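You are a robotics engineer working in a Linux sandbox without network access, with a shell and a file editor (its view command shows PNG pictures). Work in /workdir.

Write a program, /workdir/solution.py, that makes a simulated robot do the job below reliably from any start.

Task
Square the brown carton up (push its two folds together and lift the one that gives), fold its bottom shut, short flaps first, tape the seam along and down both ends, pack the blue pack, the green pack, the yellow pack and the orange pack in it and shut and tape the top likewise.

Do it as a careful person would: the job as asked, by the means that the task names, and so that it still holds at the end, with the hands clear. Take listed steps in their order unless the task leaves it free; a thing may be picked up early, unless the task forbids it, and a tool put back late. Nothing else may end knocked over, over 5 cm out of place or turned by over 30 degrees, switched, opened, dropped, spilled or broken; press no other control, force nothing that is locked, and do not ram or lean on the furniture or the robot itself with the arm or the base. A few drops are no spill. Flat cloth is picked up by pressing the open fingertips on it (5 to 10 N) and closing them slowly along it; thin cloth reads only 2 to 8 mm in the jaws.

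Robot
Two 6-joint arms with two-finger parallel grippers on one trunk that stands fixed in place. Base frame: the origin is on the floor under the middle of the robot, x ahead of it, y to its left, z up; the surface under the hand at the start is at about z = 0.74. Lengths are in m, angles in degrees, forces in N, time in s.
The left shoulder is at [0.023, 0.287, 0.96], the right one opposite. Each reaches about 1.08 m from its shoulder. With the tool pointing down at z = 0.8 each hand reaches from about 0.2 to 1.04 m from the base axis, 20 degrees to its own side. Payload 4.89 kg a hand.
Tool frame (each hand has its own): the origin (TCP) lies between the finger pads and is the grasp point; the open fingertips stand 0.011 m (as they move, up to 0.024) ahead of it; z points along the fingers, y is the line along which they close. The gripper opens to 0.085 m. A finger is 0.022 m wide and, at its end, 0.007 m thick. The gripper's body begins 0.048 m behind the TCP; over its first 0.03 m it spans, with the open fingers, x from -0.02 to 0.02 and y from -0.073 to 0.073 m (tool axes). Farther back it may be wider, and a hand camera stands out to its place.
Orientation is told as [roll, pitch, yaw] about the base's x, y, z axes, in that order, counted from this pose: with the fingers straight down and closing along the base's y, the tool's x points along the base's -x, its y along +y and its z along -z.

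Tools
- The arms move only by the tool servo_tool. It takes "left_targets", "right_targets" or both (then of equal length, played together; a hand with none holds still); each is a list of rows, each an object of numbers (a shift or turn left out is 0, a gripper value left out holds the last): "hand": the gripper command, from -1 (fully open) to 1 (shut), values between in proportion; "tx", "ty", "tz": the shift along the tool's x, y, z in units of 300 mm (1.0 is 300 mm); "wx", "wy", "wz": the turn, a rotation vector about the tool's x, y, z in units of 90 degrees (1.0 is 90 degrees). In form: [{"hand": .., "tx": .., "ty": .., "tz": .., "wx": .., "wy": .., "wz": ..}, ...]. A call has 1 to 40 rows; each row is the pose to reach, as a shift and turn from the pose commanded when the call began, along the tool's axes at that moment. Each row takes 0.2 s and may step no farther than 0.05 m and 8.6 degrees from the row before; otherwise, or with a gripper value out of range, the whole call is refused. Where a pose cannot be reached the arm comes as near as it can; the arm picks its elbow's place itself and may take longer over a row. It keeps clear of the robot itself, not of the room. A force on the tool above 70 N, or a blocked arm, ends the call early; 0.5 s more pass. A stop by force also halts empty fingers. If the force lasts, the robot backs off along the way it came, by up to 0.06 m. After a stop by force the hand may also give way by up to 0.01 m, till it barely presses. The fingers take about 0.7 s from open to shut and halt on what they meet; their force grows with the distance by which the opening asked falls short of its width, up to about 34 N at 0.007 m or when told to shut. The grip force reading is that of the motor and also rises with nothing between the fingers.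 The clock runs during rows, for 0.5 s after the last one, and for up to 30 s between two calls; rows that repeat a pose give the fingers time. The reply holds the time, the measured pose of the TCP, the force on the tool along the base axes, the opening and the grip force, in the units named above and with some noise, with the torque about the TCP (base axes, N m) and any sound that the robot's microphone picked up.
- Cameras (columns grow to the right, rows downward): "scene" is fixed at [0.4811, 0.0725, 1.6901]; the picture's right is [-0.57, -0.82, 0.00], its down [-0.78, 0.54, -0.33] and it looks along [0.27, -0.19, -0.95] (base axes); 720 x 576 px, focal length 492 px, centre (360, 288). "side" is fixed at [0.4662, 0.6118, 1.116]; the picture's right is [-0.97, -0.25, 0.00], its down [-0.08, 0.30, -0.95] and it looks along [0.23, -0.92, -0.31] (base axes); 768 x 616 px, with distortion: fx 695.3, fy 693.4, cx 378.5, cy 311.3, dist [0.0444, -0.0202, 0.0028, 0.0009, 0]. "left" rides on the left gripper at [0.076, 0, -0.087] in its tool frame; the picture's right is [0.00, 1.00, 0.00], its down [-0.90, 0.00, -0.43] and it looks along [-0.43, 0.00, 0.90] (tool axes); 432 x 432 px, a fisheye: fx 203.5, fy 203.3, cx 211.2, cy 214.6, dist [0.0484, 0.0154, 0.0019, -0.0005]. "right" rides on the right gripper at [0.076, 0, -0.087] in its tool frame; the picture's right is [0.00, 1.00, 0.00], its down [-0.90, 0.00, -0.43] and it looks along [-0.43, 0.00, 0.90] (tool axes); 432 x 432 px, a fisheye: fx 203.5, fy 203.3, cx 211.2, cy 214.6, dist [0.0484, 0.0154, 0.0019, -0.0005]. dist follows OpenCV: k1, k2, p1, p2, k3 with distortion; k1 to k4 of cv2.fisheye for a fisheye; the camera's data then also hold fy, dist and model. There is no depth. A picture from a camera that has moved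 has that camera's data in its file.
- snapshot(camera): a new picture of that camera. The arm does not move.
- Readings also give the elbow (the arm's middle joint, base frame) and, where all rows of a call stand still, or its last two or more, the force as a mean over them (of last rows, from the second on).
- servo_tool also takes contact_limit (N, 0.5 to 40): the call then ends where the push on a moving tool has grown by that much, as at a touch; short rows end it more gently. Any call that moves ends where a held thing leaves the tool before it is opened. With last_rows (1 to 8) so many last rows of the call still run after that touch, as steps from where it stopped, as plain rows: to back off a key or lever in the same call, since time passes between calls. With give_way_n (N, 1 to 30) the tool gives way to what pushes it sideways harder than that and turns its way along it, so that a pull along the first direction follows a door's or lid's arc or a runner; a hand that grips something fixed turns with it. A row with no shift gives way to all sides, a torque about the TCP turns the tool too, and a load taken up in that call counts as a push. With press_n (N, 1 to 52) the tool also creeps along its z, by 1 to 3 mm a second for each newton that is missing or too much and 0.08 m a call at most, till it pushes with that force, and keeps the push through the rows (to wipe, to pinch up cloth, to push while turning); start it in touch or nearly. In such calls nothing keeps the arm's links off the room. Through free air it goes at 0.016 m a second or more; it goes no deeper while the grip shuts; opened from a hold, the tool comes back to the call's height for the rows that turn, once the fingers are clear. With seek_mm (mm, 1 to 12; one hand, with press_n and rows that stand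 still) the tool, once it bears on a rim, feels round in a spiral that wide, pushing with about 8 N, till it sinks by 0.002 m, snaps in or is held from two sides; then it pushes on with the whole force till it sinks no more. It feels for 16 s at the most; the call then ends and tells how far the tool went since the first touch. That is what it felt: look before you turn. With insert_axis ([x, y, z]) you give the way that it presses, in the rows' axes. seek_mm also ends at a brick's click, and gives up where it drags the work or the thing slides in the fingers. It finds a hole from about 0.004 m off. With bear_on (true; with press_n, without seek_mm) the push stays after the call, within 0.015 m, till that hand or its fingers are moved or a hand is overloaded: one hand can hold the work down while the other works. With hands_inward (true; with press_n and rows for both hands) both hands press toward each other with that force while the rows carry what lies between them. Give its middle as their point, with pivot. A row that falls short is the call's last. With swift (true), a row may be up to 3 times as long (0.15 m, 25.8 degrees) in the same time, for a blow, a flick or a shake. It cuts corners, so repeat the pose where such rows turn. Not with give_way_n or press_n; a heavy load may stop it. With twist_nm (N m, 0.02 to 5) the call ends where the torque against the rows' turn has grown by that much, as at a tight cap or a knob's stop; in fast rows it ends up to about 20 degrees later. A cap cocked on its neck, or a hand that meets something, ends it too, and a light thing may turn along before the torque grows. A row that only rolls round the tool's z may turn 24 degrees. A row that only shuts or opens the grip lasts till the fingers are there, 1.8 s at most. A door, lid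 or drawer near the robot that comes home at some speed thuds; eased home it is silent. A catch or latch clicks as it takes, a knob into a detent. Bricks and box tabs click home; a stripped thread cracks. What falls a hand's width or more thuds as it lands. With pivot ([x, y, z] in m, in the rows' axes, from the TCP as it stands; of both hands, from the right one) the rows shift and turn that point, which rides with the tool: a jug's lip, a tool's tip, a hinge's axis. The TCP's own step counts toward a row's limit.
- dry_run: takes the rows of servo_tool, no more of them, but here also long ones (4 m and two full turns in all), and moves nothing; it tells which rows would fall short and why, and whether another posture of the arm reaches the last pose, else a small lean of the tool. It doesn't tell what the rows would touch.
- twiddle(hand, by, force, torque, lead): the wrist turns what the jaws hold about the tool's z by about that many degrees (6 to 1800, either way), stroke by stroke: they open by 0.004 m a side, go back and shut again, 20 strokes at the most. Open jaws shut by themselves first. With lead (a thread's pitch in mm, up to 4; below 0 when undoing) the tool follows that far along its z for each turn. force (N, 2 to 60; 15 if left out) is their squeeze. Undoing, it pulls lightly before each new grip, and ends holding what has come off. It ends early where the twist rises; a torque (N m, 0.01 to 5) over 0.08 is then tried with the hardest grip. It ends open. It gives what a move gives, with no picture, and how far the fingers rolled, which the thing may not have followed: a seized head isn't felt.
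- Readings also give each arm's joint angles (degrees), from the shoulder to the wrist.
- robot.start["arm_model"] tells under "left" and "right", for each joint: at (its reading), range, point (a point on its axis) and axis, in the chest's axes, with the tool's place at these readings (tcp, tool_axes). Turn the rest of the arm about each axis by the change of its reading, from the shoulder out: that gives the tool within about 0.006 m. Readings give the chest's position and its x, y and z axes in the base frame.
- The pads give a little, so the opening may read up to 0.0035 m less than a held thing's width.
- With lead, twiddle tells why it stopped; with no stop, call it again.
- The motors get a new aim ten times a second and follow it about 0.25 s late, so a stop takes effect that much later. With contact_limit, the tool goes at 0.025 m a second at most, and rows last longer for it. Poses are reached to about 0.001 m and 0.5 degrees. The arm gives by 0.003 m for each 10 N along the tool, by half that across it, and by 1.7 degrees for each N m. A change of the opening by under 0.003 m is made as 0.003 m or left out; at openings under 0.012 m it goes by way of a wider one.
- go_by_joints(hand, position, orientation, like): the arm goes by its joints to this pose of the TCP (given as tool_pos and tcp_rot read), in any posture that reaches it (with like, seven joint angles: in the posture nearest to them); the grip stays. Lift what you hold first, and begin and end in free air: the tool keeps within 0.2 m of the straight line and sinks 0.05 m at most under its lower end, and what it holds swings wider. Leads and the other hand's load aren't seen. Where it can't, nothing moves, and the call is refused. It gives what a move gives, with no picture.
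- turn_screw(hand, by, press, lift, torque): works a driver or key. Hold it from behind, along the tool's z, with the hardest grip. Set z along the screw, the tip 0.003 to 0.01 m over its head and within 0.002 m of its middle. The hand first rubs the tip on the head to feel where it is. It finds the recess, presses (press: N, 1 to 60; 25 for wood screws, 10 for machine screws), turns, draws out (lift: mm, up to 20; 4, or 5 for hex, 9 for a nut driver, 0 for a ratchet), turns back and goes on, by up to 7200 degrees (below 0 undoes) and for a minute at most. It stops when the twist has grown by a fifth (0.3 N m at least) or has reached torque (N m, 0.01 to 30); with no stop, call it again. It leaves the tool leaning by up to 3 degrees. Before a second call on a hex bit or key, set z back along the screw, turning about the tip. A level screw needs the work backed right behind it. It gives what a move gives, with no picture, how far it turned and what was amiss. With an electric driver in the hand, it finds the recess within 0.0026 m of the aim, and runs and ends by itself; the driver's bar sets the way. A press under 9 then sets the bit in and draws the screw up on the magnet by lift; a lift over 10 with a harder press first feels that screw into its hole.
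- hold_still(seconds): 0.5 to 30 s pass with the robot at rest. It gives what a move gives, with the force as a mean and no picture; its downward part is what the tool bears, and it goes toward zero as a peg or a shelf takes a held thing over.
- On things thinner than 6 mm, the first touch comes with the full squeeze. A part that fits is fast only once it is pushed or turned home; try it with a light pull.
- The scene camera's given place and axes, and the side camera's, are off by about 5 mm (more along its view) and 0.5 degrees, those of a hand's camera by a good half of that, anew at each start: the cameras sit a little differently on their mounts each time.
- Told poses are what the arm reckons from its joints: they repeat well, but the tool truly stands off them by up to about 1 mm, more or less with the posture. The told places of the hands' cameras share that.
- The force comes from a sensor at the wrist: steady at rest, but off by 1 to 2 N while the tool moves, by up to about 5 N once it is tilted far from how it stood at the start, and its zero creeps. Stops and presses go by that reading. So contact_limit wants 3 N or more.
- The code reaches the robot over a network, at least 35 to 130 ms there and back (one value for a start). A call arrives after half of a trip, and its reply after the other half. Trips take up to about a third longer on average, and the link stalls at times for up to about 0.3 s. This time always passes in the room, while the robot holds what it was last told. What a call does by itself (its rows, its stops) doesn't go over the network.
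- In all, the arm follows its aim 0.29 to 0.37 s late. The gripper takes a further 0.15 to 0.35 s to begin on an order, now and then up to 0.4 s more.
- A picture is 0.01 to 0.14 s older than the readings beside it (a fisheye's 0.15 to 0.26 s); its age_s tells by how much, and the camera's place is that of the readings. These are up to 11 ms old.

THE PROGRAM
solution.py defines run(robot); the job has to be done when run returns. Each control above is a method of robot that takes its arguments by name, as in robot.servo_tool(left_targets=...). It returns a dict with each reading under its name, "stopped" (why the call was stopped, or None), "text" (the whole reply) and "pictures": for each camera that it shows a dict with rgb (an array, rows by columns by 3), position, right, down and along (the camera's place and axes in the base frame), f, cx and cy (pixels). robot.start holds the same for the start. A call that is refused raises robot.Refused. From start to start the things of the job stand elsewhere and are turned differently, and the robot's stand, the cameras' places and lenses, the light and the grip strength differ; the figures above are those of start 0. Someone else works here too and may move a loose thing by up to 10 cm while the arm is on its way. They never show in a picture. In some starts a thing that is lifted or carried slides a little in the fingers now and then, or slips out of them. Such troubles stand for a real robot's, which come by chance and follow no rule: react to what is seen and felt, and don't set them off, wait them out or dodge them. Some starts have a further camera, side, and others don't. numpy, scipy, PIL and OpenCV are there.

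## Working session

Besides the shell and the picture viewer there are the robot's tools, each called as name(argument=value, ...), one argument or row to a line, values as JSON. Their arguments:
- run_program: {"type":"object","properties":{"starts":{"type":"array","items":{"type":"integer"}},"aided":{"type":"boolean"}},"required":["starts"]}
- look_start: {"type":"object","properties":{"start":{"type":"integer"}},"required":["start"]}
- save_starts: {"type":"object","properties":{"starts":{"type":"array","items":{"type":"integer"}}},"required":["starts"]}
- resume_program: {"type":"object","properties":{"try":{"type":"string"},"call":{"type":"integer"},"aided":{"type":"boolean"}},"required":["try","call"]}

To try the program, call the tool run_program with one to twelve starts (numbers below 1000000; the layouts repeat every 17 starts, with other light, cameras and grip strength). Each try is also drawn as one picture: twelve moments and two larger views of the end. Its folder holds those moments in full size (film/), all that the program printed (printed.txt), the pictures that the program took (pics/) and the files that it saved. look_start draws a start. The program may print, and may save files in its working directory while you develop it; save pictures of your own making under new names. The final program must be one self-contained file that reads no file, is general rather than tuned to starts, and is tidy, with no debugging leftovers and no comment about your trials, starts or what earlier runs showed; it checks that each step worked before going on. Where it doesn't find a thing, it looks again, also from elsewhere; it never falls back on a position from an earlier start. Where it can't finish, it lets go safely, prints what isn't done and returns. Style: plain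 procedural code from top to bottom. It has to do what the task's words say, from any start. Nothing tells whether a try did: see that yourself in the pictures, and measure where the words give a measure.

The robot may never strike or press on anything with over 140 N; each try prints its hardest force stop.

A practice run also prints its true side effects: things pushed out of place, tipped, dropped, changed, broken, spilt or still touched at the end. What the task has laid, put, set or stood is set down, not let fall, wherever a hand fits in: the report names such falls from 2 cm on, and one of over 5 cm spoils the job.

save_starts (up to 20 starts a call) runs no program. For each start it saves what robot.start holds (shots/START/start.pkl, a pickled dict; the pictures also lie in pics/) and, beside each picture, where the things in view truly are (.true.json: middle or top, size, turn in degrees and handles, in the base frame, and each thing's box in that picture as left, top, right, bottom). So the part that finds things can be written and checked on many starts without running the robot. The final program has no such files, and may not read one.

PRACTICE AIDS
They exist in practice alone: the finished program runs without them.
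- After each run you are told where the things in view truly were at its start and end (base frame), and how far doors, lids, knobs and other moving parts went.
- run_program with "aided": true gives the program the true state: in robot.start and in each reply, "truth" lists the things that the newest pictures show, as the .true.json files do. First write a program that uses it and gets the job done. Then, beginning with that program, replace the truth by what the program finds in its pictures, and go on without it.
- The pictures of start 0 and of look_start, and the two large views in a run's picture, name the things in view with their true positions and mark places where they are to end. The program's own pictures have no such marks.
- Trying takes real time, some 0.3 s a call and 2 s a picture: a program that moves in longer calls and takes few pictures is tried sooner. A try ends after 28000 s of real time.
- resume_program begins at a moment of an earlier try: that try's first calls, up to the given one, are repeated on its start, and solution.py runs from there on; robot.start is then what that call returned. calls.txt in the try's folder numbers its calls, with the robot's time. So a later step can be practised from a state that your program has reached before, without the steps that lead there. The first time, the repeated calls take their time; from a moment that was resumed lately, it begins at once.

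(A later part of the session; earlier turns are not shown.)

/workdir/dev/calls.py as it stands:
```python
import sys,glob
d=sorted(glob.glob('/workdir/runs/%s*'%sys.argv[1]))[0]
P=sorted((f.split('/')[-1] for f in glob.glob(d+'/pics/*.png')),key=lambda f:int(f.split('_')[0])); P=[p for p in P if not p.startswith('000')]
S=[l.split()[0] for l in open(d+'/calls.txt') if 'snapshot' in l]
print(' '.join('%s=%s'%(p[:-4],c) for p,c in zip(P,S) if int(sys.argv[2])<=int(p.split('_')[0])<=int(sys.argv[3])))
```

```bash
cd /workdir && cat src/1_base.py src/2_look.py
```

```text
"""Erects a carton, tapes its bottom, packs it and tapes its top, with two arms.

Lengths are in metres, angles in degrees, forces in newtons. A pose is a 4 x 4 matrix in the base frame.
"""
import cv2
import numpy as np
from scipy import ndimage, optimize
from scipy.spatial.transform import Rotation

UP = np.array([0.0, 0.0, 1.0])
BENCH = 0.74
HANDS = ("left", "right")

# The carton. Its frame has the origin in the middle of the walls, x along the seam and z up.
BOARD = 0.0035
HALF_LENGTH, HALF_WIDTH, HALF_HEIGHT = 0.1068, 0.0768, 0.048  # to the middle of the board
SHORT_HINGE = 0.0435
FLAP = 0.076
FLAT_LENGTH, FLAT_THICKNESS = 0.36, 0.012
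SLOT = -0.03  # where the upper flaps of the flat carton meet
SLANT = {"half open": 0.064, "tube": 0.014}  # how far the carton's top springs back from over its middle
CENTRE_HEIGHT = {"flat": 0.0, "half open": 0.0, "tube": 0.0785, "standing": 0.124, "bottom up": 0.124,
                 "on its side": 0.0785, "upright": 0.0515, "closed": 0.0515}
SEAM = np.array([[-0.1, 0, HALF_HEIGHT + BOARD / 2], [0.1, 0, HALF_HEIGHT + BOARD / 2]])
OPEN_CARTON = np.array([0.112, 0.082, 0.125])  # half sizes, with the flaps standing
WORK_HEADING = -45.0  # with the seam on this diagonal, the two arms keep clear of each other

# Length, width and height of the packs.
PACKS = {"blue": (0.072, 0.056, 0.034), "green": (0.066, 0.045, 0.030),
         "yellow": (0.060, 0.036, 0.026), "orange": (0.075, 0.040, 0.028)}
LABEL = 0.8  # the share of a pack's length and width that the label on its top takes

# The tape gun. Its frame has x from the handle to the roller, y toward the roll and z up as it lies.
GUN_HEIGHT = 0.029
HUB, HUB_RADIUS, ROLL_RADIUS = np.array([0.035, 0.010, 0.0]), 0.036, 0.0525
ROLLER = np.array([0.142, -0.051, 0.0])
HANDLE_END, HANDLE_SIZE, HANDLE_ROUNDING = np.array([-0.1535, -0.016, 0.0]), np.array([0.1275, 0.0207, 0.032]), 0.0055
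GUN_GRIP, GUN_LEAN = np.array([-0.062, -0.016, 0.0]), 45.0  # at this lean the handle's end rests on the gripper

# The hands.
OPEN, SHUT = 0.085, 0.0
FINGER_WIDTH, FINGER_THICKNESS = 0.022, 0.007
HAND_CAMERA, CAMERA_TILT = np.array([0.076, 0.0, -0.087]), 25.4
JOINTS = [0, 1, 3, 4, 5, 6]
MOST_ROWS = 40
PARKED = {"left": [0.40, 0.45, 1.10], "right": [0.40, -0.50, 1.10]}

# Balls (x, y, z, radius in the tool frame) that cover the camera, the knuckles, the plug and the wrist.
HAND_BALLS = np.array([[0.074, 0, -0.09, 0.025], [0, 0.048, -0.055, 0.022], [0, -0.048, -0.055, 0.022],
                       [-0.04, 0, -0.11, 0.022], [0, 0, -0.17, 0.045]])

# Tints: log(red / green) and log(green / blue), less those of the carton's board.
TINTS = [("grey", -0.22, -0.33), ("wood", -0.02, -0.03), ("tape", 0.2, 0.4), ("red", 0.66, -0.23),
         ("arm", -0.59, -0.48), ("blue", -0.42, -0.65), ("green", -0.62, 0.05), ("orange", 0.4, 0.24),
         ("orange", 0.17, 0.02), ("yellow", -0.06, 0.52), ("yellow", -0.09, 0.22)]

# The middles of the twelve edges of a block that spans from -1 to 1.
BLOCK_EDGES = np.array([np.roll([0, a, b], axis) for axis in range(3) for a in (-1, 1) for b in (-1, 1)])

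# The robot, its last reply, the hands' commanded poses and idle forces, sounds, and each camera's tint of the board.
link = {"robot": None, "reply": None, "aim": {}, "idle": {}, "heard": "", "board": {}}

# What is known of the things: the bench's front edge, how far left it is known to go, and where everything lies.
world = {"edge": 0.0, "left": 0.0, "carton": None, "state": "flat", "folds lifted": False, "short flaps in": False,
         "gun": None, "gun home": None, "packs": {}, "packed": {}, "held": None}


class Trouble(Exception):
    """A step has not worked."""


class Slip(Trouble):
    """What a hand held is no longer in it."""


# ---------------------------------------------------------------- geometry

def unit(v):
    v = np.asarray(v, float)
    return v / np.linalg.norm(v)


def toward(heading):
    return np.array([np.cos(np.radians(heading)), np.sin(np.radians(heading)), 0.0])


def blend(first, second, angle):
    """The direction that leans from first toward second by the angle."""
    return first * np.cos(np.radians(angle)) + second * np.sin(np.radians(angle))


def turn(axis, angle):
    return Rotation.from_rotvec(unit(axis) * np.radians(angle)).as_matrix()


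def pose(position, rotation):
    result = np.eye(4)
    result[:3, :3], result[:3, 3] = rotation, position
    return result


def level_pose(x, y, heading, height=0.0):
    return pose([x, y, BENCH + height], turn(UP, heading))


def heading_of(frame):
    return np.degrees(np.arctan2(frame[1, 0], frame[0, 0]))


def place(frame, points):
    """Points of the frame, in the base frame."""
    return np.asarray(points, float) @ frame[:3, :3].T + frame[:3, 3]


def shifted(frame, by):
    return pose(frame[:3, 3] + by, frame[:3, :3])


def gap_between(first, second):
    """Distance and angle from one pose to another."""
    angle = Rotation.from_matrix(first[:3, :3].T @ second[:3, :3]).magnitude()
    return np.linalg.norm(first[:3, 3] - second[:3, 3]), np.degrees(angle)


def between(first, second, share):
    swing = Rotation.from_matrix(first[:3, :3].T @ second[:3, :3]).as_rotvec()
    return pose(first[:3, 3] * (1 - share) + second[:3, 3] * share,
                first[:3, :3] @ Rotation.from_rotvec(swing * share).as_matrix())


def clearance(block, half_sizes, balls):
    """The smallest gap between a block and some balls (x, y, z, radius)."""
    balls = np.reshape(balls, (-1, 4))
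    beyond = abs(place(np.linalg.inv(block), balls[:, :3])) - half_sizes
    return (np.linalg.norm(np.maximum(beyond, 0), axis=1) - balls[:, 3]).min(initial=1.0)


def tool_axes(fingers, camera_side):
    z = unit(fingers)
    x = unit(camera_side - z * np.dot(camera_side, z))
    return np.column_stack([x, np.cross(z, x), z])


def tool_with(tool_point, at, axes):
    """The tool pose with these axes that has one of its own points at a given place."""
    return pose(at - axes @ np.asarray(tool_point, float), axes)


def fingertips(opening):
    """How far the fingertips stand ahead of the TCP."""
    return np.sqrt(0.055 ** 2 - (opening / 2 - 0.007) ** 2) - 0.031


def touching(point, normal, axes, opening, finger=0):
    """The tool pose that has one fingertip (finger = +1 or -1 along y) or both (0) on a plane."""
    half = FINGER_THICKNESS / 2 if finger else opening / 2 + FINGER_THICKNESS
    clear = FINGER_WIDTH / 2 * abs(normal @ axes[:, 0]) + half * abs(normal @ axes[:, 1])
    tip = [0, finger * (opening + FINGER_THICKNESS) / 2, fingertips(opening)]
    return tool_with(tip, point + normal * clear, axes)


# ---------------------------------------------------------------- arms

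def reading(hand, name):
    return np.asarray(link["reply"][f"{hand}_{name}"], float)


def tool_pose(hand):
    rotation = Rotation.from_euler("xyz", reading(hand, "tcp_rot"), degrees=True).as_matrix()
    return pose(reading(hand, "tool_pos"), rotation @ np.diag([-1.0, 1.0, -1.0]))


def arm_chain(hand, angles):
    """The tool pose at these joint angles, with each joint's axis and a point on it."""
    start = link["robot"].start
    model = start["arm_model"][hand]
    frame = pose(start["chest position"], np.transpose(start["chest axes"]))
    axes, points = [], []
    for joint, angle in zip(JOINTS, angles):
        axis, point = unit(model["axis"][joint]), np.array(model["point"][joint])
        axes.append(frame[:3, :3] @ axis)
        points.append(place(frame, point))
        rotation = turn(axis, angle - model["at"][joint])
        frame = frame @ pose(point - rotation @ point, rotation)
    tool = pose(model["tcp"], tool_axes(model["tool_axes"][2], model["tool_axes"][0]))
    return frame @ tool, np.array(axes), np.array(points)


def shoulder(hand):
    start = link["robot"].start
    return np.add(start["chest position"], start["arm_model"][hand]["point"][0])


def arm_balls(hand, angles):
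    """Balls that cover the lower half of the forearm and the wrist's first two joints."""
    _, _, elbow, first, second, _ = arm_chain(hand, angles)[2]
    return [[*point, 0.052] for point in (*np.linspace(elbow, first, 5)[2:], 1.4 * first - 0.4 * second, second)]


def posture(hand, target):
    """Joint angles for a tool pose, elbow up, or None if the arm would be near a limit or the bench."""
    offset = target[:3, 3] - shoulder(hand)
    angles = np.array([-np.degrees(np.arctan2(offset[1], offset[0])), 25.0, 85.0, 110.0, 90.0, 0.0])
    for _ in range(40):
        tool, axes, points = arm_chain(hand, angles)
        z = tool[:3, 2]
        error = np.r_[target[:3, 3] - tool[:3, 3], 0.3 * np.cross(z, target[:3, 2])]
        if np.linalg.norm(error) < 3e-4:
            break
        slope = np.hstack([np.cross(axes, tool[:3, 3] - points), 0.3 * (axes - np.outer(axes @ z, z))])[:5]
        step = np.degrees(np.linalg.solve(slope @ slope.T + 1e-5 * np.eye(5), slope @ error))
        angles[:5] += step * min(1.0, 15 / abs(step).max())
        angles[2] = max(angles[2], 5.0)
    else:
        return None
    angles[5] = np.degrees(np.arctan2(np.cross(tool[:3, 0], target[:3, 0]) @ axes[5], tool[:3, 0] @ target[:3, 0]))
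    if clearance(level_pose(world["edge"] + 1, 0, 0, -1), np.array([1, 9, 1]), arm_balls(hand, angles)) < 0:
        return None
    low, high = np.array(link["robot"].start["arm_model"][hand]["range"])[JOINTS].T
    return angles if np.all((angles > low + [4, 4, 14, 4, 4, 4]) & (angles < high - 4)) else None


def reaches(hand, *targets):
    """Whether the arm can go through these poses, one after the other."""
    before = None
    for target in targets:
        angles = posture(hand, target)
        if angles is None or (before is not None and abs(angles - before).max() > 120):
            return False
        before = angles
    return True


def least_lean(hand, path_for, leans):
    """The first of the leans with which the arm reaches a whole path."""
    return next((lean for lean in leans if reaches(hand, *path_for(lean))), leans[-1])


def grips(hand, width):
    return abs(reading(hand, "finger_gap") - width) < 0.008


def servo(**arguments):
    try:
        link["reply"] = link["robot"].servo_tool(**arguments)
    except link["robot"].Refused as refusal:
        raise Trouble(f"a move was refused: {refusal}") from refusal
    link["heard"] += " ".join(line for line in link["reply"]["text"].splitlines() if line.startswith("heard"))
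    held = world["held"]
    if held and not grips(held["hand"], held["width"]):
        world["held"] = None
        link["aim"].update({hand: tool_pose(hand) for hand in HANDS})
        raise Slip(f"the {held['name']} has slipped out of the fingers")
    return link["reply"]


def servo_row(start, target):
    step = np.linalg.inv(start) @ target
    values = np.r_[step[:3, 3] / 0.3, Rotation.from_matrix(step[:3, :3]).as_rotvec() / (np.pi / 2)]
    return dict(zip(("tx", "ty", "tz", "wx", "wy", "wz"), values.tolist()))


def subdivide(paths, step, swing):
    """Splits the legs of the hands' paths into rows of at most this length and angle."""
    rows = {hand: [] for hand in paths}
    here = {hand: link["aim"][hand] for hand in paths}
    for leg in range(max(len(path) for path in paths.values())):
        there = {hand: path[min(leg, len(path) - 1)] for hand, path in paths.items()}
        longest = np.max([gap_between(here[hand], there[hand]) for hand in paths], axis=0)
        count = max(1, int(np.ceil(max(longest[0] / step, longest[1] / swing) - 1e-6)))
        for hand in paths:
            rows[hand] += [between(here[hand], there[hand], (k + 1) / count) for k in range(count)]
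        here = there
    return rows


def move(step=0.04, swing=7.5, touch=None, **paths):
    """Moves each named hand through a pose or a list of poses. With touch (N), tells whether one ended the move."""
    paths = {hand: path if isinstance(path, list) else [path] for hand, path in paths.items()}
    options = {"contact_limit": touch} if touch else {}
    for _ in range(12):
        rows = subdivide(paths, step, swing)
        sent = {hand: rows[hand][:MOST_ROWS] for hand in rows}
        reply = servo(**{f"{hand}_targets": [servo_row(link["aim"][hand], row) for row in sent[hand]] for hand in sent},
                      **options)
        why = reply["stopped"] or ("a pose is out of reach" if "out of reach" in reply["text"] else "")
        for hand in HANDS if why else sent:
            link["aim"][hand] = tool_pose(hand) if why else sent[hand][-1]
        done = MOST_ROWS
        if "as much as was asked" in why:
            return True
        if "left the tool" in why:  # open fingers have only come off the carton: go on from the nearest row
            misses = np.sum([[gap_between(row, link["aim"][hand]) @ np.array([1, 0.003]) for row in sent[hand]]
                             for hand in sent], axis=0)
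            done = int(np.argmin(misses))
        elif why:
            raise Trouble(why)
        paths = {hand: rows[hand][done:] for hand in rows if rows[hand][done:]}
        if not paths:
            return False
    raise Trouble("a move is stopped again and again")


def grip(**openings):
    servo(**{f"{hand}_targets": [{"hand": float(np.clip(1 - 2 * opening / OPEN, -1, 1))}] * 2
                          for hand, opening in openings.items()})


def raised(hand, target, height):
    """The pose lifted to this height, and drawn toward the shoulder as far as the arm needs."""
    target = shifted(target, UP * max(0.0, height - target[2, 3]))
    inward = unit((shoulder(hand) - target[:3, 3]) * [1, 1, 0])
    for distance in np.arange(0, 0.3, 0.015):
        if reaches(hand, shifted(target, inward * distance)):
            return shifted(target, inward * distance)
    return target


def travel(**targets):
    """Moves through free air by the joints, so that the wrist rolls the way round that its range allows."""
    starts, ends = {}, {}
    for hand, target in targets.items():
        link["aim"][hand] = tool_pose(hand)
        starts[hand], ends[hand] = reading(hand, "joint angles")[JOINTS], posture(hand, target)
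        if ends[hand] is None:
            raise Trouble("a pose is out of reach")
    legs = 1 + int(max(abs(ends[hand] - starts[hand]).max() for hand in targets) / 7)
    move(step=0.048, swing=8.4, **{
        hand: [arm_chain(hand, starts[hand] + (ends[hand] - starts[hand]) * k / legs)[0] for k in range(1, legs)]
        + [target] for hand, target in targets.items()})


def come_down(height, **targets):
    """Travels at this height to above the targets, and goes down to them."""
    travel(**{hand: raised(hand, target, height) for hand, target in targets.items()})
    move(step=0.03, **targets)


def rise(height, *hands):
    move(step=0.03, **{hand: [shifted(link["aim"][hand], UP * 0.01), raised(hand, link["aim"][hand], height)]
                       for hand in hands})


def park(*hands):
    targets = {hand: pose(PARKED[hand], tool_axes(-UP, toward(180))) for hand in hands}
    targets = {hand: target for hand, target in targets.items() if gap_between(tool_pose(hand), target)[0] > 0.01}
    if targets:
        travel(**targets)


def tare(*hands):
    for hand in hands:
        link["idle"][hand] = reading(hand, "wrist_force")


def push_on(hand, direction):
    """How hard the hand is pushed in this direction, since it was tared."""
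    return (reading(hand, "wrist_force") - link["idle"][hand]) @ direction


def bear(hand, force, normal=UP, give=0.0004, deepest=0.016):
    """Steps against a surface until the hand presses on it with this force; returns how far it went."""
    depth = 0.0
    for _ in range(10):
        missing = force - push_on(hand, normal)
        if abs(missing) < 0.12 * force or (missing > 0 and depth >= deepest):
            break
        step = np.clip(missing * give, -0.004, 0.004)
        depth += step
        move(**{hand: shifted(link["aim"][hand], -normal * step)})
    if push_on(hand, normal) < force / 2:
        raise Trouble(f"the {hand} hand finds nothing to press on")
    return depth


# ---------------------------------------------------------------- cameras

def sample(picture, image, points):
    """The values of an image of this picture's size where the points appear; NaN outside it."""
    axes = np.transpose([picture["right"], picture["down"], picture["along"]])
    x, y, z = ((np.reshape(points, (-1, 3)) - picture["position"]) @ axes).T
    off = np.hypot(x, y) + 1e-9
    if picture.get("model") == "fisheye":
        angle = np.arctan2(off, z)
        scale = angle * np.polyval([*picture["dist"][::-1], 1], angle ** 2) / off
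    else:
        scale = 1 / np.maximum(z, 1e-3)
    pixels = [picture["cy"] + picture.get("fy", picture["f"]) * y * scale, picture["cx"] + picture["f"] * x * scale]
    return ndimage.map_coordinates(image, pixels, order=1, cval=np.nan).reshape(np.shape(points)[:-1])


def rays(picture, pixels):
    """The directions in which the camera sees these pixels (column, row)."""
    lens = np.array([[picture["f"], 0, picture["cx"]], [0, picture.get("fy", picture["f"]), picture["cy"]], [0, 0, 1]])
    pixels = np.reshape(pixels, (-1, 1, 2)).astype(float)
    if picture.get("model") == "fisheye":
        flat = cv2.fisheye.undistortPoints(pixels, lens, np.array(picture["dist"], float))
    else:
        flat = cv2.undistortPoints(pixels, lens, None)
    return flat[:, 0] @ np.array([picture["right"], picture["down"]]) + picture["along"]


def at_height(picture, pixels, height):
    """The points at this height over the bench that appear at these pixels."""
    directions, eye = rays(picture, pixels), np.asarray(picture["position"])
    return eye + directions * (BENCH + height - eye[2]) / np.minimum(directions[:, 2:], -1e-3)


def grid(*ranges):
    return np.stack(np.meshgrid(*ranges, indexing="ij"), axis=-1)


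def with_tints(picture, camera):
    """Adds each pixel's light, whiteness, warmth and nearest tint. A camera's first picture must show the bench."""
    logs = np.log(cv2.GaussianBlur(picture["rgb"].astype(np.float32), (0, 0), 0.6) + 4)
    tint, light = logs[..., :2] - logs[..., 1:], logs.max(axis=2)
    if camera not in link["board"]:
        points = grid(np.arange(0.62, 0.95, 0.01), np.arange(-0.52, 0.0, 0.01), [BENCH]).reshape(-1, 3)
        layers = [cv2.blur(layer, (5, 5)) for layer in (*cv2.split(tint), light)]
        seen = np.column_stack([sample(picture, layer, points) for layer in layers])
        lit = seen[seen[:, 2] > np.nanpercentile(seen[:, 2], 80) - 0.5, :2]
        warmest = lit[np.argsort(lit.sum(axis=1))][int(0.7 * len(lit)):int(0.9 * len(lit))]
        link["board"][camera] = np.median(warmest, axis=0)
    tint -= link["board"][camera]
    nearest = np.argmin([np.linalg.norm(tint - np.float32(known), axis=2) for _, *known in TINTS], axis=0)
    dark = light < np.log(20)
    return {**picture, "light": light, "white": logs.min(axis=2), "warmth": np.where(dark, -0.3, tint.sum(axis=2)),
            "tint": np.where(dark, 0, nearest)}


def coloured(picture, *names):
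    return np.float32([name in names for name, *_ in TINTS])[picture["tint"]]


def snapshot(camera):
    return with_tints(link["robot"].snapshot(camera=camera)["pictures"][camera], camera)


def look_at(hand, point, distance, aside=0.0):
    """A picture of a point by the hand's camera, from as nearly above it as the arm reaches."""
    outward = turn(UP, aside) @ unit((point - shoulder(hand)) * [1, 1, 0])
    for lean in range(0, 70, 10):
        target = tool_with(HAND_CAMERA + distance * np.array([-0.1, 0, 1]), point,
                           tool_axes(blend(-UP, outward, lean), -outward))
        if reaches(hand, target):
            break
    shift, angle = gap_between(link["aim"][hand], target)
    if shift > 0.03 or angle > 12:
        travel(**{hand: target})
    return snapshot(hand)


def search(what, hand, point, distance, find):
    """Looks at the point, then from elsewhere, till find gives a frame; then looks again from above that."""
    for offset in ((0, 0, 0), (0, 0.12, 0.05), None, (0, -0.12, 0.05), (-0.12, 0, 0.05), (0.06, 0, 0.08)):
        if offset is None:
            park(hand)
        frame = find(snapshot("scene") if offset is None else look_at(hand, point + offset, distance))
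        if frame is not None and (offset != (0, 0, 0) or np.linalg.norm((frame[:3, 3] - point)[:2]) > 0.05):
            closer = find(look_at(hand, frame[:3, 3], distance))
            frame = frame if closer is None else closer
        if frame is not None:
            return frame
    raise Trouble(f"the {what} is not to be seen")


# ---------------------------------------------------------------- outlines

def outline_scores(picture, layers, block, places, width, rate):
    """For each place (x, y, heading) of a block, the mean rating of the layers' steps across its outline.

    A block is a matrix whose columns lead from its middle to three of its faces, and the height of that middle.
    """
    eye = np.asarray(picture["position"])
    spans = Rotation.from_rotvec(np.radians(places[:, 2:]) * UP).as_matrix() @ block[0]
    centres = np.column_stack([places[:, :2], np.full(len(places), BENCH + block[1])])
    eye_in_block = np.linalg.solve(spans, (eye - centres)[..., None])[..., 0]
    which, edge = np.nonzero((eye_in_block[:, None] * BLOCK_EDGES > 1).sum(axis=2) == 1)
    outward, halves = (np.einsum("nij,nj->ni", spans[which], part[edge]) for part in (BLOCK_EDGES, BLOCK_EDGES == 0))
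    sight = centres[which] + outward - eye
    normals = np.cross(halves, sight / np.linalg.norm(sight, axis=1, keepdims=True))
    lengths = np.linalg.norm(normals, axis=1) + 1e-9
    normals *= (np.sign((normals * outward).sum(axis=1)) * width / lengths)[:, None]
    points = (eye + sight)[:, None] + halves[:, None] * np.linspace(-0.9, 0.9, 9 if len(places) > 3000 else 36)[:, None]
    inside, outside = points - normals[:, None], points + normals[:, None]
    steps = np.array([sample(picture, layer, inside) - sample(picture, layer, outside) for layer in layers])
    ratings = rate(np.nan_to_num(steps))
    return np.bincount(which, ratings * lengths, len(places)) / (np.bincount(which, lengths, len(places)) + 1e-9)


def mean_step(steps):
    return np.clip(steps, -1, 1).mean(axis=(0, 2))


def sharpness(steps):
    """Rates a step of either sign that runs along each third of an edge."""
    thirds = steps.reshape(*steps.shape[:2], 3, -1).mean(axis=3)
    return np.log1p(np.linalg.norm(thirds, axis=0) / 0.05).mean(axis=1)


def fit_block(picture, layers, block, guess, reach, swing, widths, rate=mean_step):
    """Searches round the guess, coarse to fine, for the level pose in which a block's outline fits; with its score."""
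    steps = np.array([1, 1, np.degrees(1 / np.linalg.norm(block[0][:2].sum(axis=1)))]) * widths[0]
    counts = np.ceil(np.array([reach, reach, swing]) / steps)
    places = [*guess[:2, 3], heading_of(guess)] + grid(*[np.arange(-n, n + 1) for n in counts]).reshape(-1, 3) * steps
    top = np.array([*guess[:2, 3], BENCH + block[1] + block[0][2, 2]])
    pixel = np.linalg.norm(top - picture["position"]) / picture["f"]
    for width in np.maximum(widths, 1.2 * pixel):
        blurred = [cv2.GaussianBlur(layer.astype(np.float32), (0, 0), 0.4 * width / pixel) for layer in layers]
        scores = outline_scores(picture, blurred, block, places, width, rate)
        scores -= 0.04 * np.linalg.norm(places[:, :2] - guess[:2, 3], axis=1) / reach
        best = places[np.argsort(-scores)[:20]]
        steps /= 2
        places = (best[:, None] + grid(*[(-1, 0, 1)] * 3).reshape(-1, 3) * steps).reshape(-1, 3)
        places = np.unique(places.round(6), axis=0)
    return scores.max(), level_pose(*best[0], block[1])


def patches(mask, least):
    """The convex outlines (pixels) of the mask's patches with at least this many pixels."""
    mask = cv2.morphologyEx(mask.astype(np.uint8), cv2.MORPH_CLOSE, np.ones((3, 3), np.uint8))
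    hulls = [cv2.convexHull(line) for line in cv2.findContours(mask, cv2.RETR_EXTERNAL, cv2.CHAIN_APPROX_NONE)[0]]
    return [hull for hull in hulls if cv2.contourArea(hull) >= least]


def centre_and_area(picture, hull, height):
    moments = cv2.moments(at_height(picture, hull, height)[:, None, :2].astype(np.float32) * 1000)
    area = max(moments["m00"], 1e-9)
    return np.array([moments["m10"] / area / 1000, moments["m01"] / area / 1000, BENCH + height]), area / 1e6
```

```bash
cd /workdir && cat src/5_tape.py src/7_run.py; cat runs/071_start137/calls.txt | tail -80
```

```text
# ---------------------------------------------------------------- taping

def close_on_handle(grasp, width):
    """Brings the fingers to the gun's handle and shuts them; opens them again if it is not between them."""
    grip(right=0.065)
    come_down(1.0, right=shifted(grasp, UP * 0.06))
    if move(step=0.005, touch=8, right=grasp):
        return False
    grip(right=SHUT)
    if grips("right", width):
        return True
    grip(right=0.065)
    return False


def lay_gun_flat(tipped):
    """Takes a gun that stands on its edge by the handle, and tilts it till it settles on its side plate."""
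    side = max((1, -1), key=lambda side: roll_shown(tipped, side))
    along, handle = tipped[:3, 0], place(tipped, [-0.12, 0.031 - ROLL_RADIUS, 0])
    grasp = pose(handle, tool_axes(blend(-UP, along, 15), -along))
    tilted = pose(handle + UP * 0.012, turn(along, -45 * side) @ grasp[:3, :3])
    if not close_on_handle(grasp, HANDLE_SIZE[2]):
        return
    move(step=0.004, swing=3, right=[shifted(grasp, UP * 0.012), tilted])
    grip(right=0.06)
    move(step=0.008, right=shifted(tilted, -tilted[:3, 2] * 0.08))


def lift_gun(grasp):
    """Lifts the gun and tells whether it sits well in the fingers. Notes where it belongs."""
    if not close_on_handle(grasp, HANDLE_SIZE[1]):
        return False
    handle = see_handle()
    if np.any(abs(handle[:3]) > [16, 10, 10]):
        grip(right=0.065)
        return False
    if world["gun home"] is None:
        world["gun home"] = world["gun"]
    world["held"] = {"name": "tape gun", "hand": "right", "width": HANDLE_SIZE[1], "handle": handle}
    move(step=0.01, right=shifted(grasp, UP * 0.03))
    rise(0.97, "right")
    return see_gun_hold()[1]


def put_gun_back():
    """Lowers the held gun onto the place that it was taken from."""
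    home = world["gun"] = world["gun home"]
    travel(right=raised("right", home @ gun_hold(), 1.0))
    rest = home @ see_gun_hold()[0]
    move(step=0.025, right=shifted(rest, UP * 0.025))
    move(step=0.004, touch=3, right=shifted(rest, -UP * 0.008))
    world["held"] = None
    grip(right=0.06)
    rise(1.0, "right")


def take_gun():
    """Picks the gun up, again and again till it sits well in the fingers."""
    for _ in range(6):
        gun = see_gun()
        try:
            if gun[2, 2] < 0.5:
                lay_gun_flat(gun)
            elif lift_gun(gun @ gun_hold()):
                return
            elif world["held"]:
                put_gun_back()
        except Slip as slip:
            print(f"Picking the tape gun up: {slip}.")
        rise(1.0, "right")
    raise Trouble("the tape gun cannot be picked up")


def return_gun():
    """Sees to it that the gun lies where it was taken from."""
    if world["gun home"] is None:
        return
    for _ in range(3):
        if world["held"]:
            put_gun_back()
        distance, angle = gap_between(see_gun(), world["gun home"])
        if distance < 0.02 and angle < 10:
            world["gun home"] = None
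            return
        take_gun()
    raise Trouble("the tape gun does not stay in its place")


def gun_at(box, along, height, lean):
    """The gun with its roller at this place over the seam, its handle leaning the way it travels."""
    x, z = blend(-UP, box[:3, 0], lean), -box[:3, 1]
    return tool_with(ROLLER, place(box, [along, 0, height]), np.column_stack([x, np.cross(z, x), z]))


def roll(box, *stations, step=0.005):
    """Moves the roller through stations (along, height, lean), allowing for how the gun now sits in the fingers."""
    hold, _ = see_gun_hold()
    link["heard"] = ""
    move(step=step, swing=3, right=[gun_at(box, *station) @ hold for station in stations])


def stroke(box, *stations):
    """Rolls on, and listens that tape comes off the roll in one piece."""
    roll(box, *stations)
    if "rip" not in link["heard"] or "snap" in link["heard"]:
        raise Trouble("the tape does not follow the roller")


def hold_beside(box):
    """Takes the left hand off the seam, to hold the carton down beside it."""
    along, across = box[:3, 0], box[:3, 1]

    def beside(lean):
        axes = tool_axes(along * lean - across * 0.6 - UP, -along)
        return [touching(place(box, [-0.05, 0.058, HALF_HEIGHT + above]), UP, axes, SHUT)
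                for above in (0.04, 0.014, 0.002)]

    path = beside(least_lean("left", beside, (0.5, 0.7, 0.9, 1.1)))
    move(step=0.008, left=shifted(link["aim"]["left"], UP * 0.04 - along * 0.02))
    grip(left=SHUT)
    move(left=path[:2])
    tare("left")
    move(step=0.004, left=path[2])
    bear("left", 22)


def lay_strip(box):
    """Rolls the tape up the far end wall, along the seam and down the near end wall, and cuts it."""
    along = box[:3, 0]
    bear("left", 18)  # any stop of the right hand has eased the left one's hold too
    travel(right=gun_at(box, 0.16, 0.1, 0) @ gun_hold())
    roll(box, (0.14, 0.006, 0), step=0.02)
    roll(box, (0.135, 0.006, 0))
    tare("right")
    roll(box, (0.114, 0.006, 0))
    box = shifted(box, -along * (bear("right", 6.5, along, give=0.0015) - 0.0065))
    roll(box, (0.1075, 0.014, 0))

    height = 0.059
    stroke(box, (0.1075, 0.024, 0), (0.110, 0.04, 10), (0.112, 0.052, 20), (0.112, 0.058, 20), (0.108, 0.0605, 20),
           (0.099, height, 20))
    for station, lean in zip(np.linspace(0.0695, -0.108, 7), (20, 22, 26, 31, 37, 44, 50)):
        if -0.03 < station < 0:
            hold_beside(box)
        height -= bear("right", 7.5, give=0.0007, deepest=0.007)
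        stroke(box, (station, height, lean))

    # Pressed onto the edge, the leaning gun would jam; so it goes round the edge clear of it.
    roll(box, (-0.116, 0.063, 55), (-0.128, 0.06, 58), (-0.129, 0.045, 58))
    tare("right")
    roll(box, (-0.121, 0.044, 58))
    wall = -0.121 + bear("right", 7.5, -along, give=0.0007)
    stroke(box, (wall, 0.012, 58))
    for lean in (50, 45, 41, 37, 33):
        roll(box, (wall, 0.012, lean))
        if "snap" in link["heard"]:
            break
    roll(box, (-0.13, 0.014, lean), (-0.15, 0.016, lean))
    move(step=0.02, right=shifted(link["aim"]["right"], UP * 0.1))


# ---------------------------------------------------------------- the job

def withdraw(hand):
    """Backs a hand away from whatever it touches, and up."""
    here = link["aim"][hand] = tool_pose(hand)
    if here[2, 3] < 1.05:
        back = shifted(here, UP * 0.01 - here[:3, 2] * 0.025)
        if not reaches(hand, back):
            back = shifted(back, unit(shoulder(hand) - here[:3, 3]) * 0.025)
        move(step=0.015, **{hand: back})
        move(step=0.02, **{hand: raised(hand, back, 1.05)})


def let_go():
    """Puts back what a hand still holds, and parks both hands."""
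    withdraw("left")
    if world["held"] and "handle" in world["held"]:
        park("left")
        move(step=0.01, right=shifted(tool_pose("right"), UP * 0.12))
        put_gun_back()
    withdraw("right")
    if world["held"]:
        set_down(world["held"]["from"], 0.09)
    park(*HANDS)


def attempt(title, step, *arguments):
    """Does a step, again after letting go if it has not worked; tells whether it is done."""
    for tries in range(6):
        try:
            if tries:
                let_go()
            step(*arguments)
            return True
        except Trouble as trouble:
            print(f"Trying to {title}: {trouble}.")
    return False


def shut_and_tape(before, after):
    """Folds the upper flaps and tapes them; before and after are the carton's states."""
    fold_flaps(see_carton(after) if world["short flaps in"] else set_for_work(before))
    box = see_carton(after)
    take_gun()
    lay_strip(box)
    rise(box[2, 3] + 0.16, "left")
    park("left")
    attempt("put the tape gun back", return_gun)
    check_tape(see_carton(after))
    world["short flaps in"] = False


def run(robot):
    link.update(robot=robot, reply=robot.start)
    steps = [("draw the hands back", let_go),
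             ("find the things on the bench", survey),
             ("square the carton up", square_up),
             ("stand it bottom up", roll_over, "tube", "standing"),
             ("shut and tape its bottom", shut_and_tape, "standing", "bottom up"),
             ("lay it on its side", roll_over, "bottom up", "on its side"),
             ("stand it upright", roll_over, "on its side", "upright"),
             ("set it ready for packing", set_for_work, "upright"),
             *[(f"pack the {name} pack", pack_one, name) for name in PACKS],
             ("shut and tape its top", shut_and_tape, "upright", "closed")]
    tidying = [("let go", let_go), ("put the tape gun back", return_gun), ("take the hands clear", let_go)]
    while steps and attempt(*steps[0]):
        steps.pop(0)
    undone = [title for title, *_ in steps] + [title for title, step in tidying if not attempt(title, step)]
    print(f"Not done: {'; '.join(undone)}." if undone else "The carton is packed, shut and taped.")
292 595.6 s servo_tool
293 597.5 s servo_tool
294 599.8 s servo_tool
295 602.2 s servo_tool
296 603.1 s servo_tool
297 603.9 s servo_tool
298 604.8 s servo_tool
299 605.6 s servo_tool
300 607.4 s servo_tool
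301 609.6 s servo_tool
302 610.5 s servo_tool
303 612.1 s servo_tool
304 613.6 s servo_tool
305 616.0 s servo_tool
306 616.1 s snapshot
307 619.9 s servo_tool
308 620.0 s snapshot
309 622.8 s servo_tool
310 627.8 s servo_tool
311 629.0 s servo_tool
312 630.7 s servo_tool
313 632.6 s servo_tool
314 634.3 s servo_tool
315 635.7 s servo_tool
316 637.0 s servo_tool
317 641.1 s servo_tool
318 647.4 s servo_tool
319 647.4 s snapshot
320 647.6 s snapshot
321 648.8 s servo_tool
322 653.5 s servo_tool
323 655.5 s servo_tool
324 656.9 s servo_tool
325 659.1 s servo_tool
326 663.0 s servo_tool
327 670.1 s servo_tool
328 670.2 s snapshot
329 670.4 s snapshot
330 672.4 s servo_tool
331 677.4 s servo_tool
332 678.4 s servo_tool
333 679.7 s servo_tool
334 681.0 s servo_tool
335 685.0 s servo_tool
336 691.4 s servo_tool
337 691.4 s snapshot
338 691.6 s snapshot
339 692.8 s servo_tool
340 697.6 s servo_tool
341 698.7 s servo_tool
342 700.0 s servo_tool
343 701.3 s servo_tool
344 705.1 s servo_tool
345 711.5 s servo_tool
346 711.5 s snapshot
347 711.7 s snapshot
348 712.9 s servo_tool
349 717.9 s servo_tool
350 719.0 s servo_tool
351 720.3 s servo_tool
352 721.6 s servo_tool
353 725.6 s servo_tool
354 731.9 s servo_tool
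355 732.0 s snapshot
356 732.2 s snapshot
357 733.4 s servo_tool
358 738.4 s servo_tool
359 739.4 s servo_tool
360 740.7 s servo_tool
361 742.0 s servo_tool
362 745.8 s servo_tool
363 752.4 s servo_tool
364 752.4 s snapshot
365 752.6 s snapshot
366 753.8 s servo_tool
367 758.7 s servo_tool
368 759.8 s servo_tool
369 761.1 s servo_tool
370 762.4 s servo_tool
371 766.2 s servo_tool
```

View /workdir/runs/071_start137/film.png

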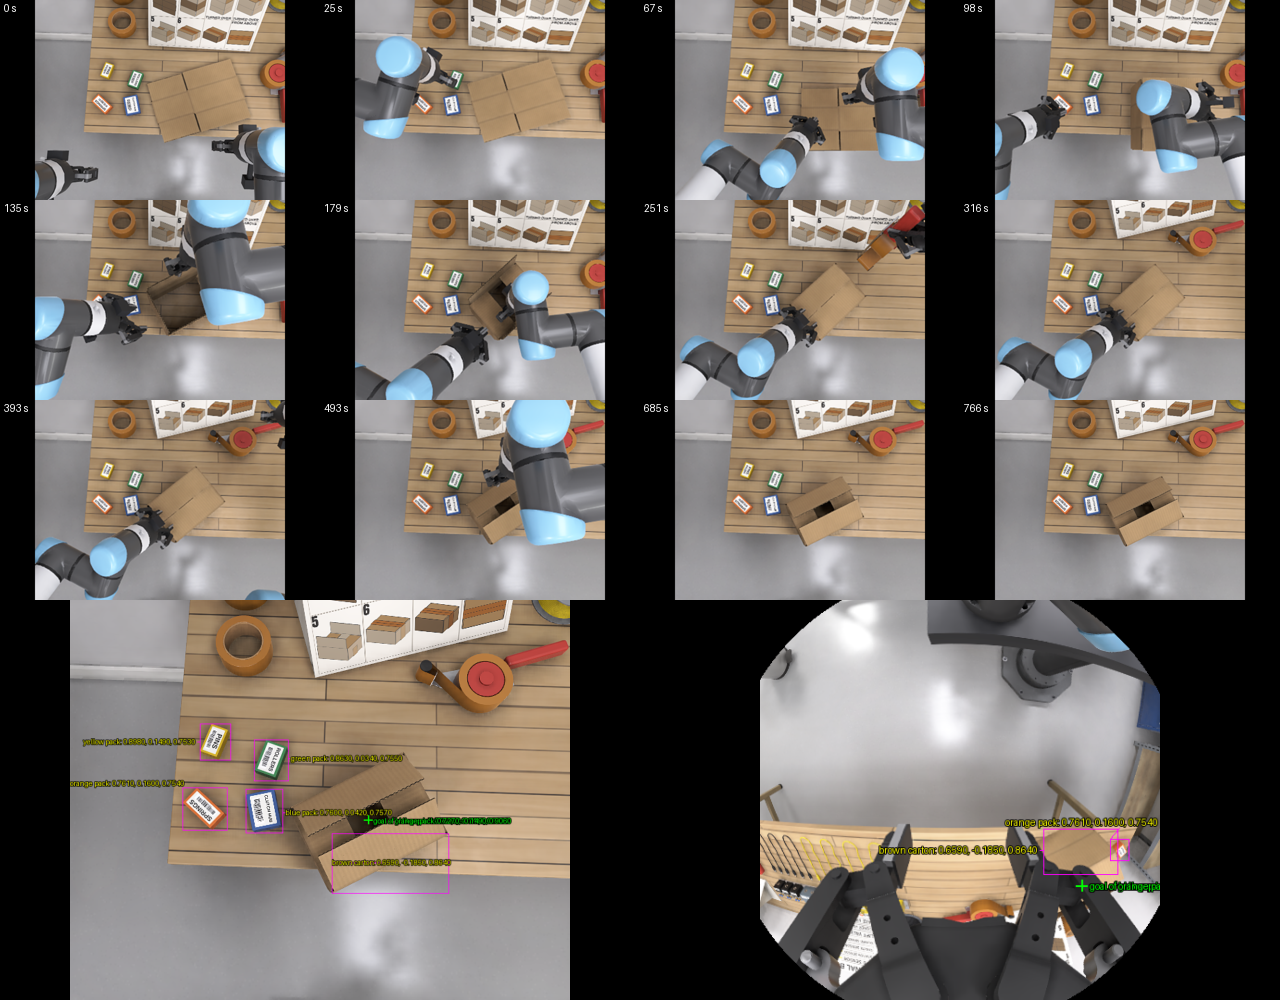

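```bash
cd /workdir && ls runs/071_start137/film runs/071_start137/pics; python3 dev/calls.py 071_start137 100 200 2>&1 | head -120; cat dev/show.py
```

```text
runs/071_start137/film:
00_0s.png
01_25s.png
02_67s.png
03_98s.png
04_135s.png
05_179s.png
06_251s.png
07_316s.png
08_393s.png
09_493s.png
10_685s.png
11_766s.png

runs/071_start137/pics:
000_left.json
000_left.png
000_right.json
000_right.png
000_scene.json
000_scene.png
000_side.json
000_side.png
006_right.json
006_right.png
009_right.json
009_right.png
011_right.json
011_right.png
014_right.json
014_right.png
018_left.json
018_left.png
020_left.json
020_left.png
025_right.json
025_right.png
041_right.json
041_right.png
060_right.json
060_right.png
073_right.json
073_right.png
074_right.json
074_right.png
085_right.json
085_right.png
125_right.json
125_right.png
127_right.json
127_right.png
134_right.json
134_right.png
137_right.json
137_right.png
140_right.json
140_right.png
148_right.json
148_right.png
175_right.json
175_right.png
178_right.json
178_right.png
180_right.json
180_right.png
182_right.json
182_right.png
194_right.json
194_right.png
223_right.json
223_right.png
226_right.json
226_right.png
238_right.json
238_right.png
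266_right.json
266_right.png
268_right.json
268_right.png
280_right.json
280_right.png
307_right.json
307_right.png
309_right.json
309_right.png
321_right.json
321_right.png
350_right.json
350_right.png
352_right.json
352_right.png
364_right.json
364_right.png
365_right.json
365_right.png
373_right.json
373_right.png
374_right.json
374_right.png
383_right.json
383_right.png
384_right.json
384_right.png
392_right.json
392_right.png
393_right.json
393_right.png
402_right.json
402_right.png
403_right.json
403_right.png
411_right.json
411_right.png
412_right.json
412_right.png
125_right=99 127_right=101 134_right=107 137_right=110 140_right=112 148_right=119 175_right=144 178_right=146 180_right=148 182_right=150 194_right=161
import cv2, numpy as np, sys, glob
# usage: show.py out scale cols files...   (file[:x0,y0,x1,y1])
out,sc,cols=sys.argv[1],float(sys.argv[2]),int(sys.argv[3])
L=[]
for f in sys.argv[4:]:
    f,*c=f.split(':')
    for g in sorted(glob.glob(f)):
        im=cv2.imread(g)
        if c:
            x0,y0,x1,y1=map(int,c[0].split(',')); im=im[y0:y1,x0:x1]
        im=cv2.resize(im,None,fx=sc,fy=sc,interpolation=cv2.INTER_CUBIC if sc>1 else cv2.INTER_AREA)
        cv2.putText(im,g.split('/')[-1][:-4],(4,16),0,.55,(0,255,0),2); L.append(im)
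H=max(i.shape[0] for i in L); W=max(i.shape[1] for i in L)
L=[cv2.copyMakeBorder(i,0,H-i.shape[0],0,W-i.shape[1],0) for i in L]
while len(L)%cols: L.append(np.zeros_like(L[0]))
cv2.imwrite(out,np.vstack([np.hstack(L[i:i+cols]) for i in range(0,len(L),cols)]))
```

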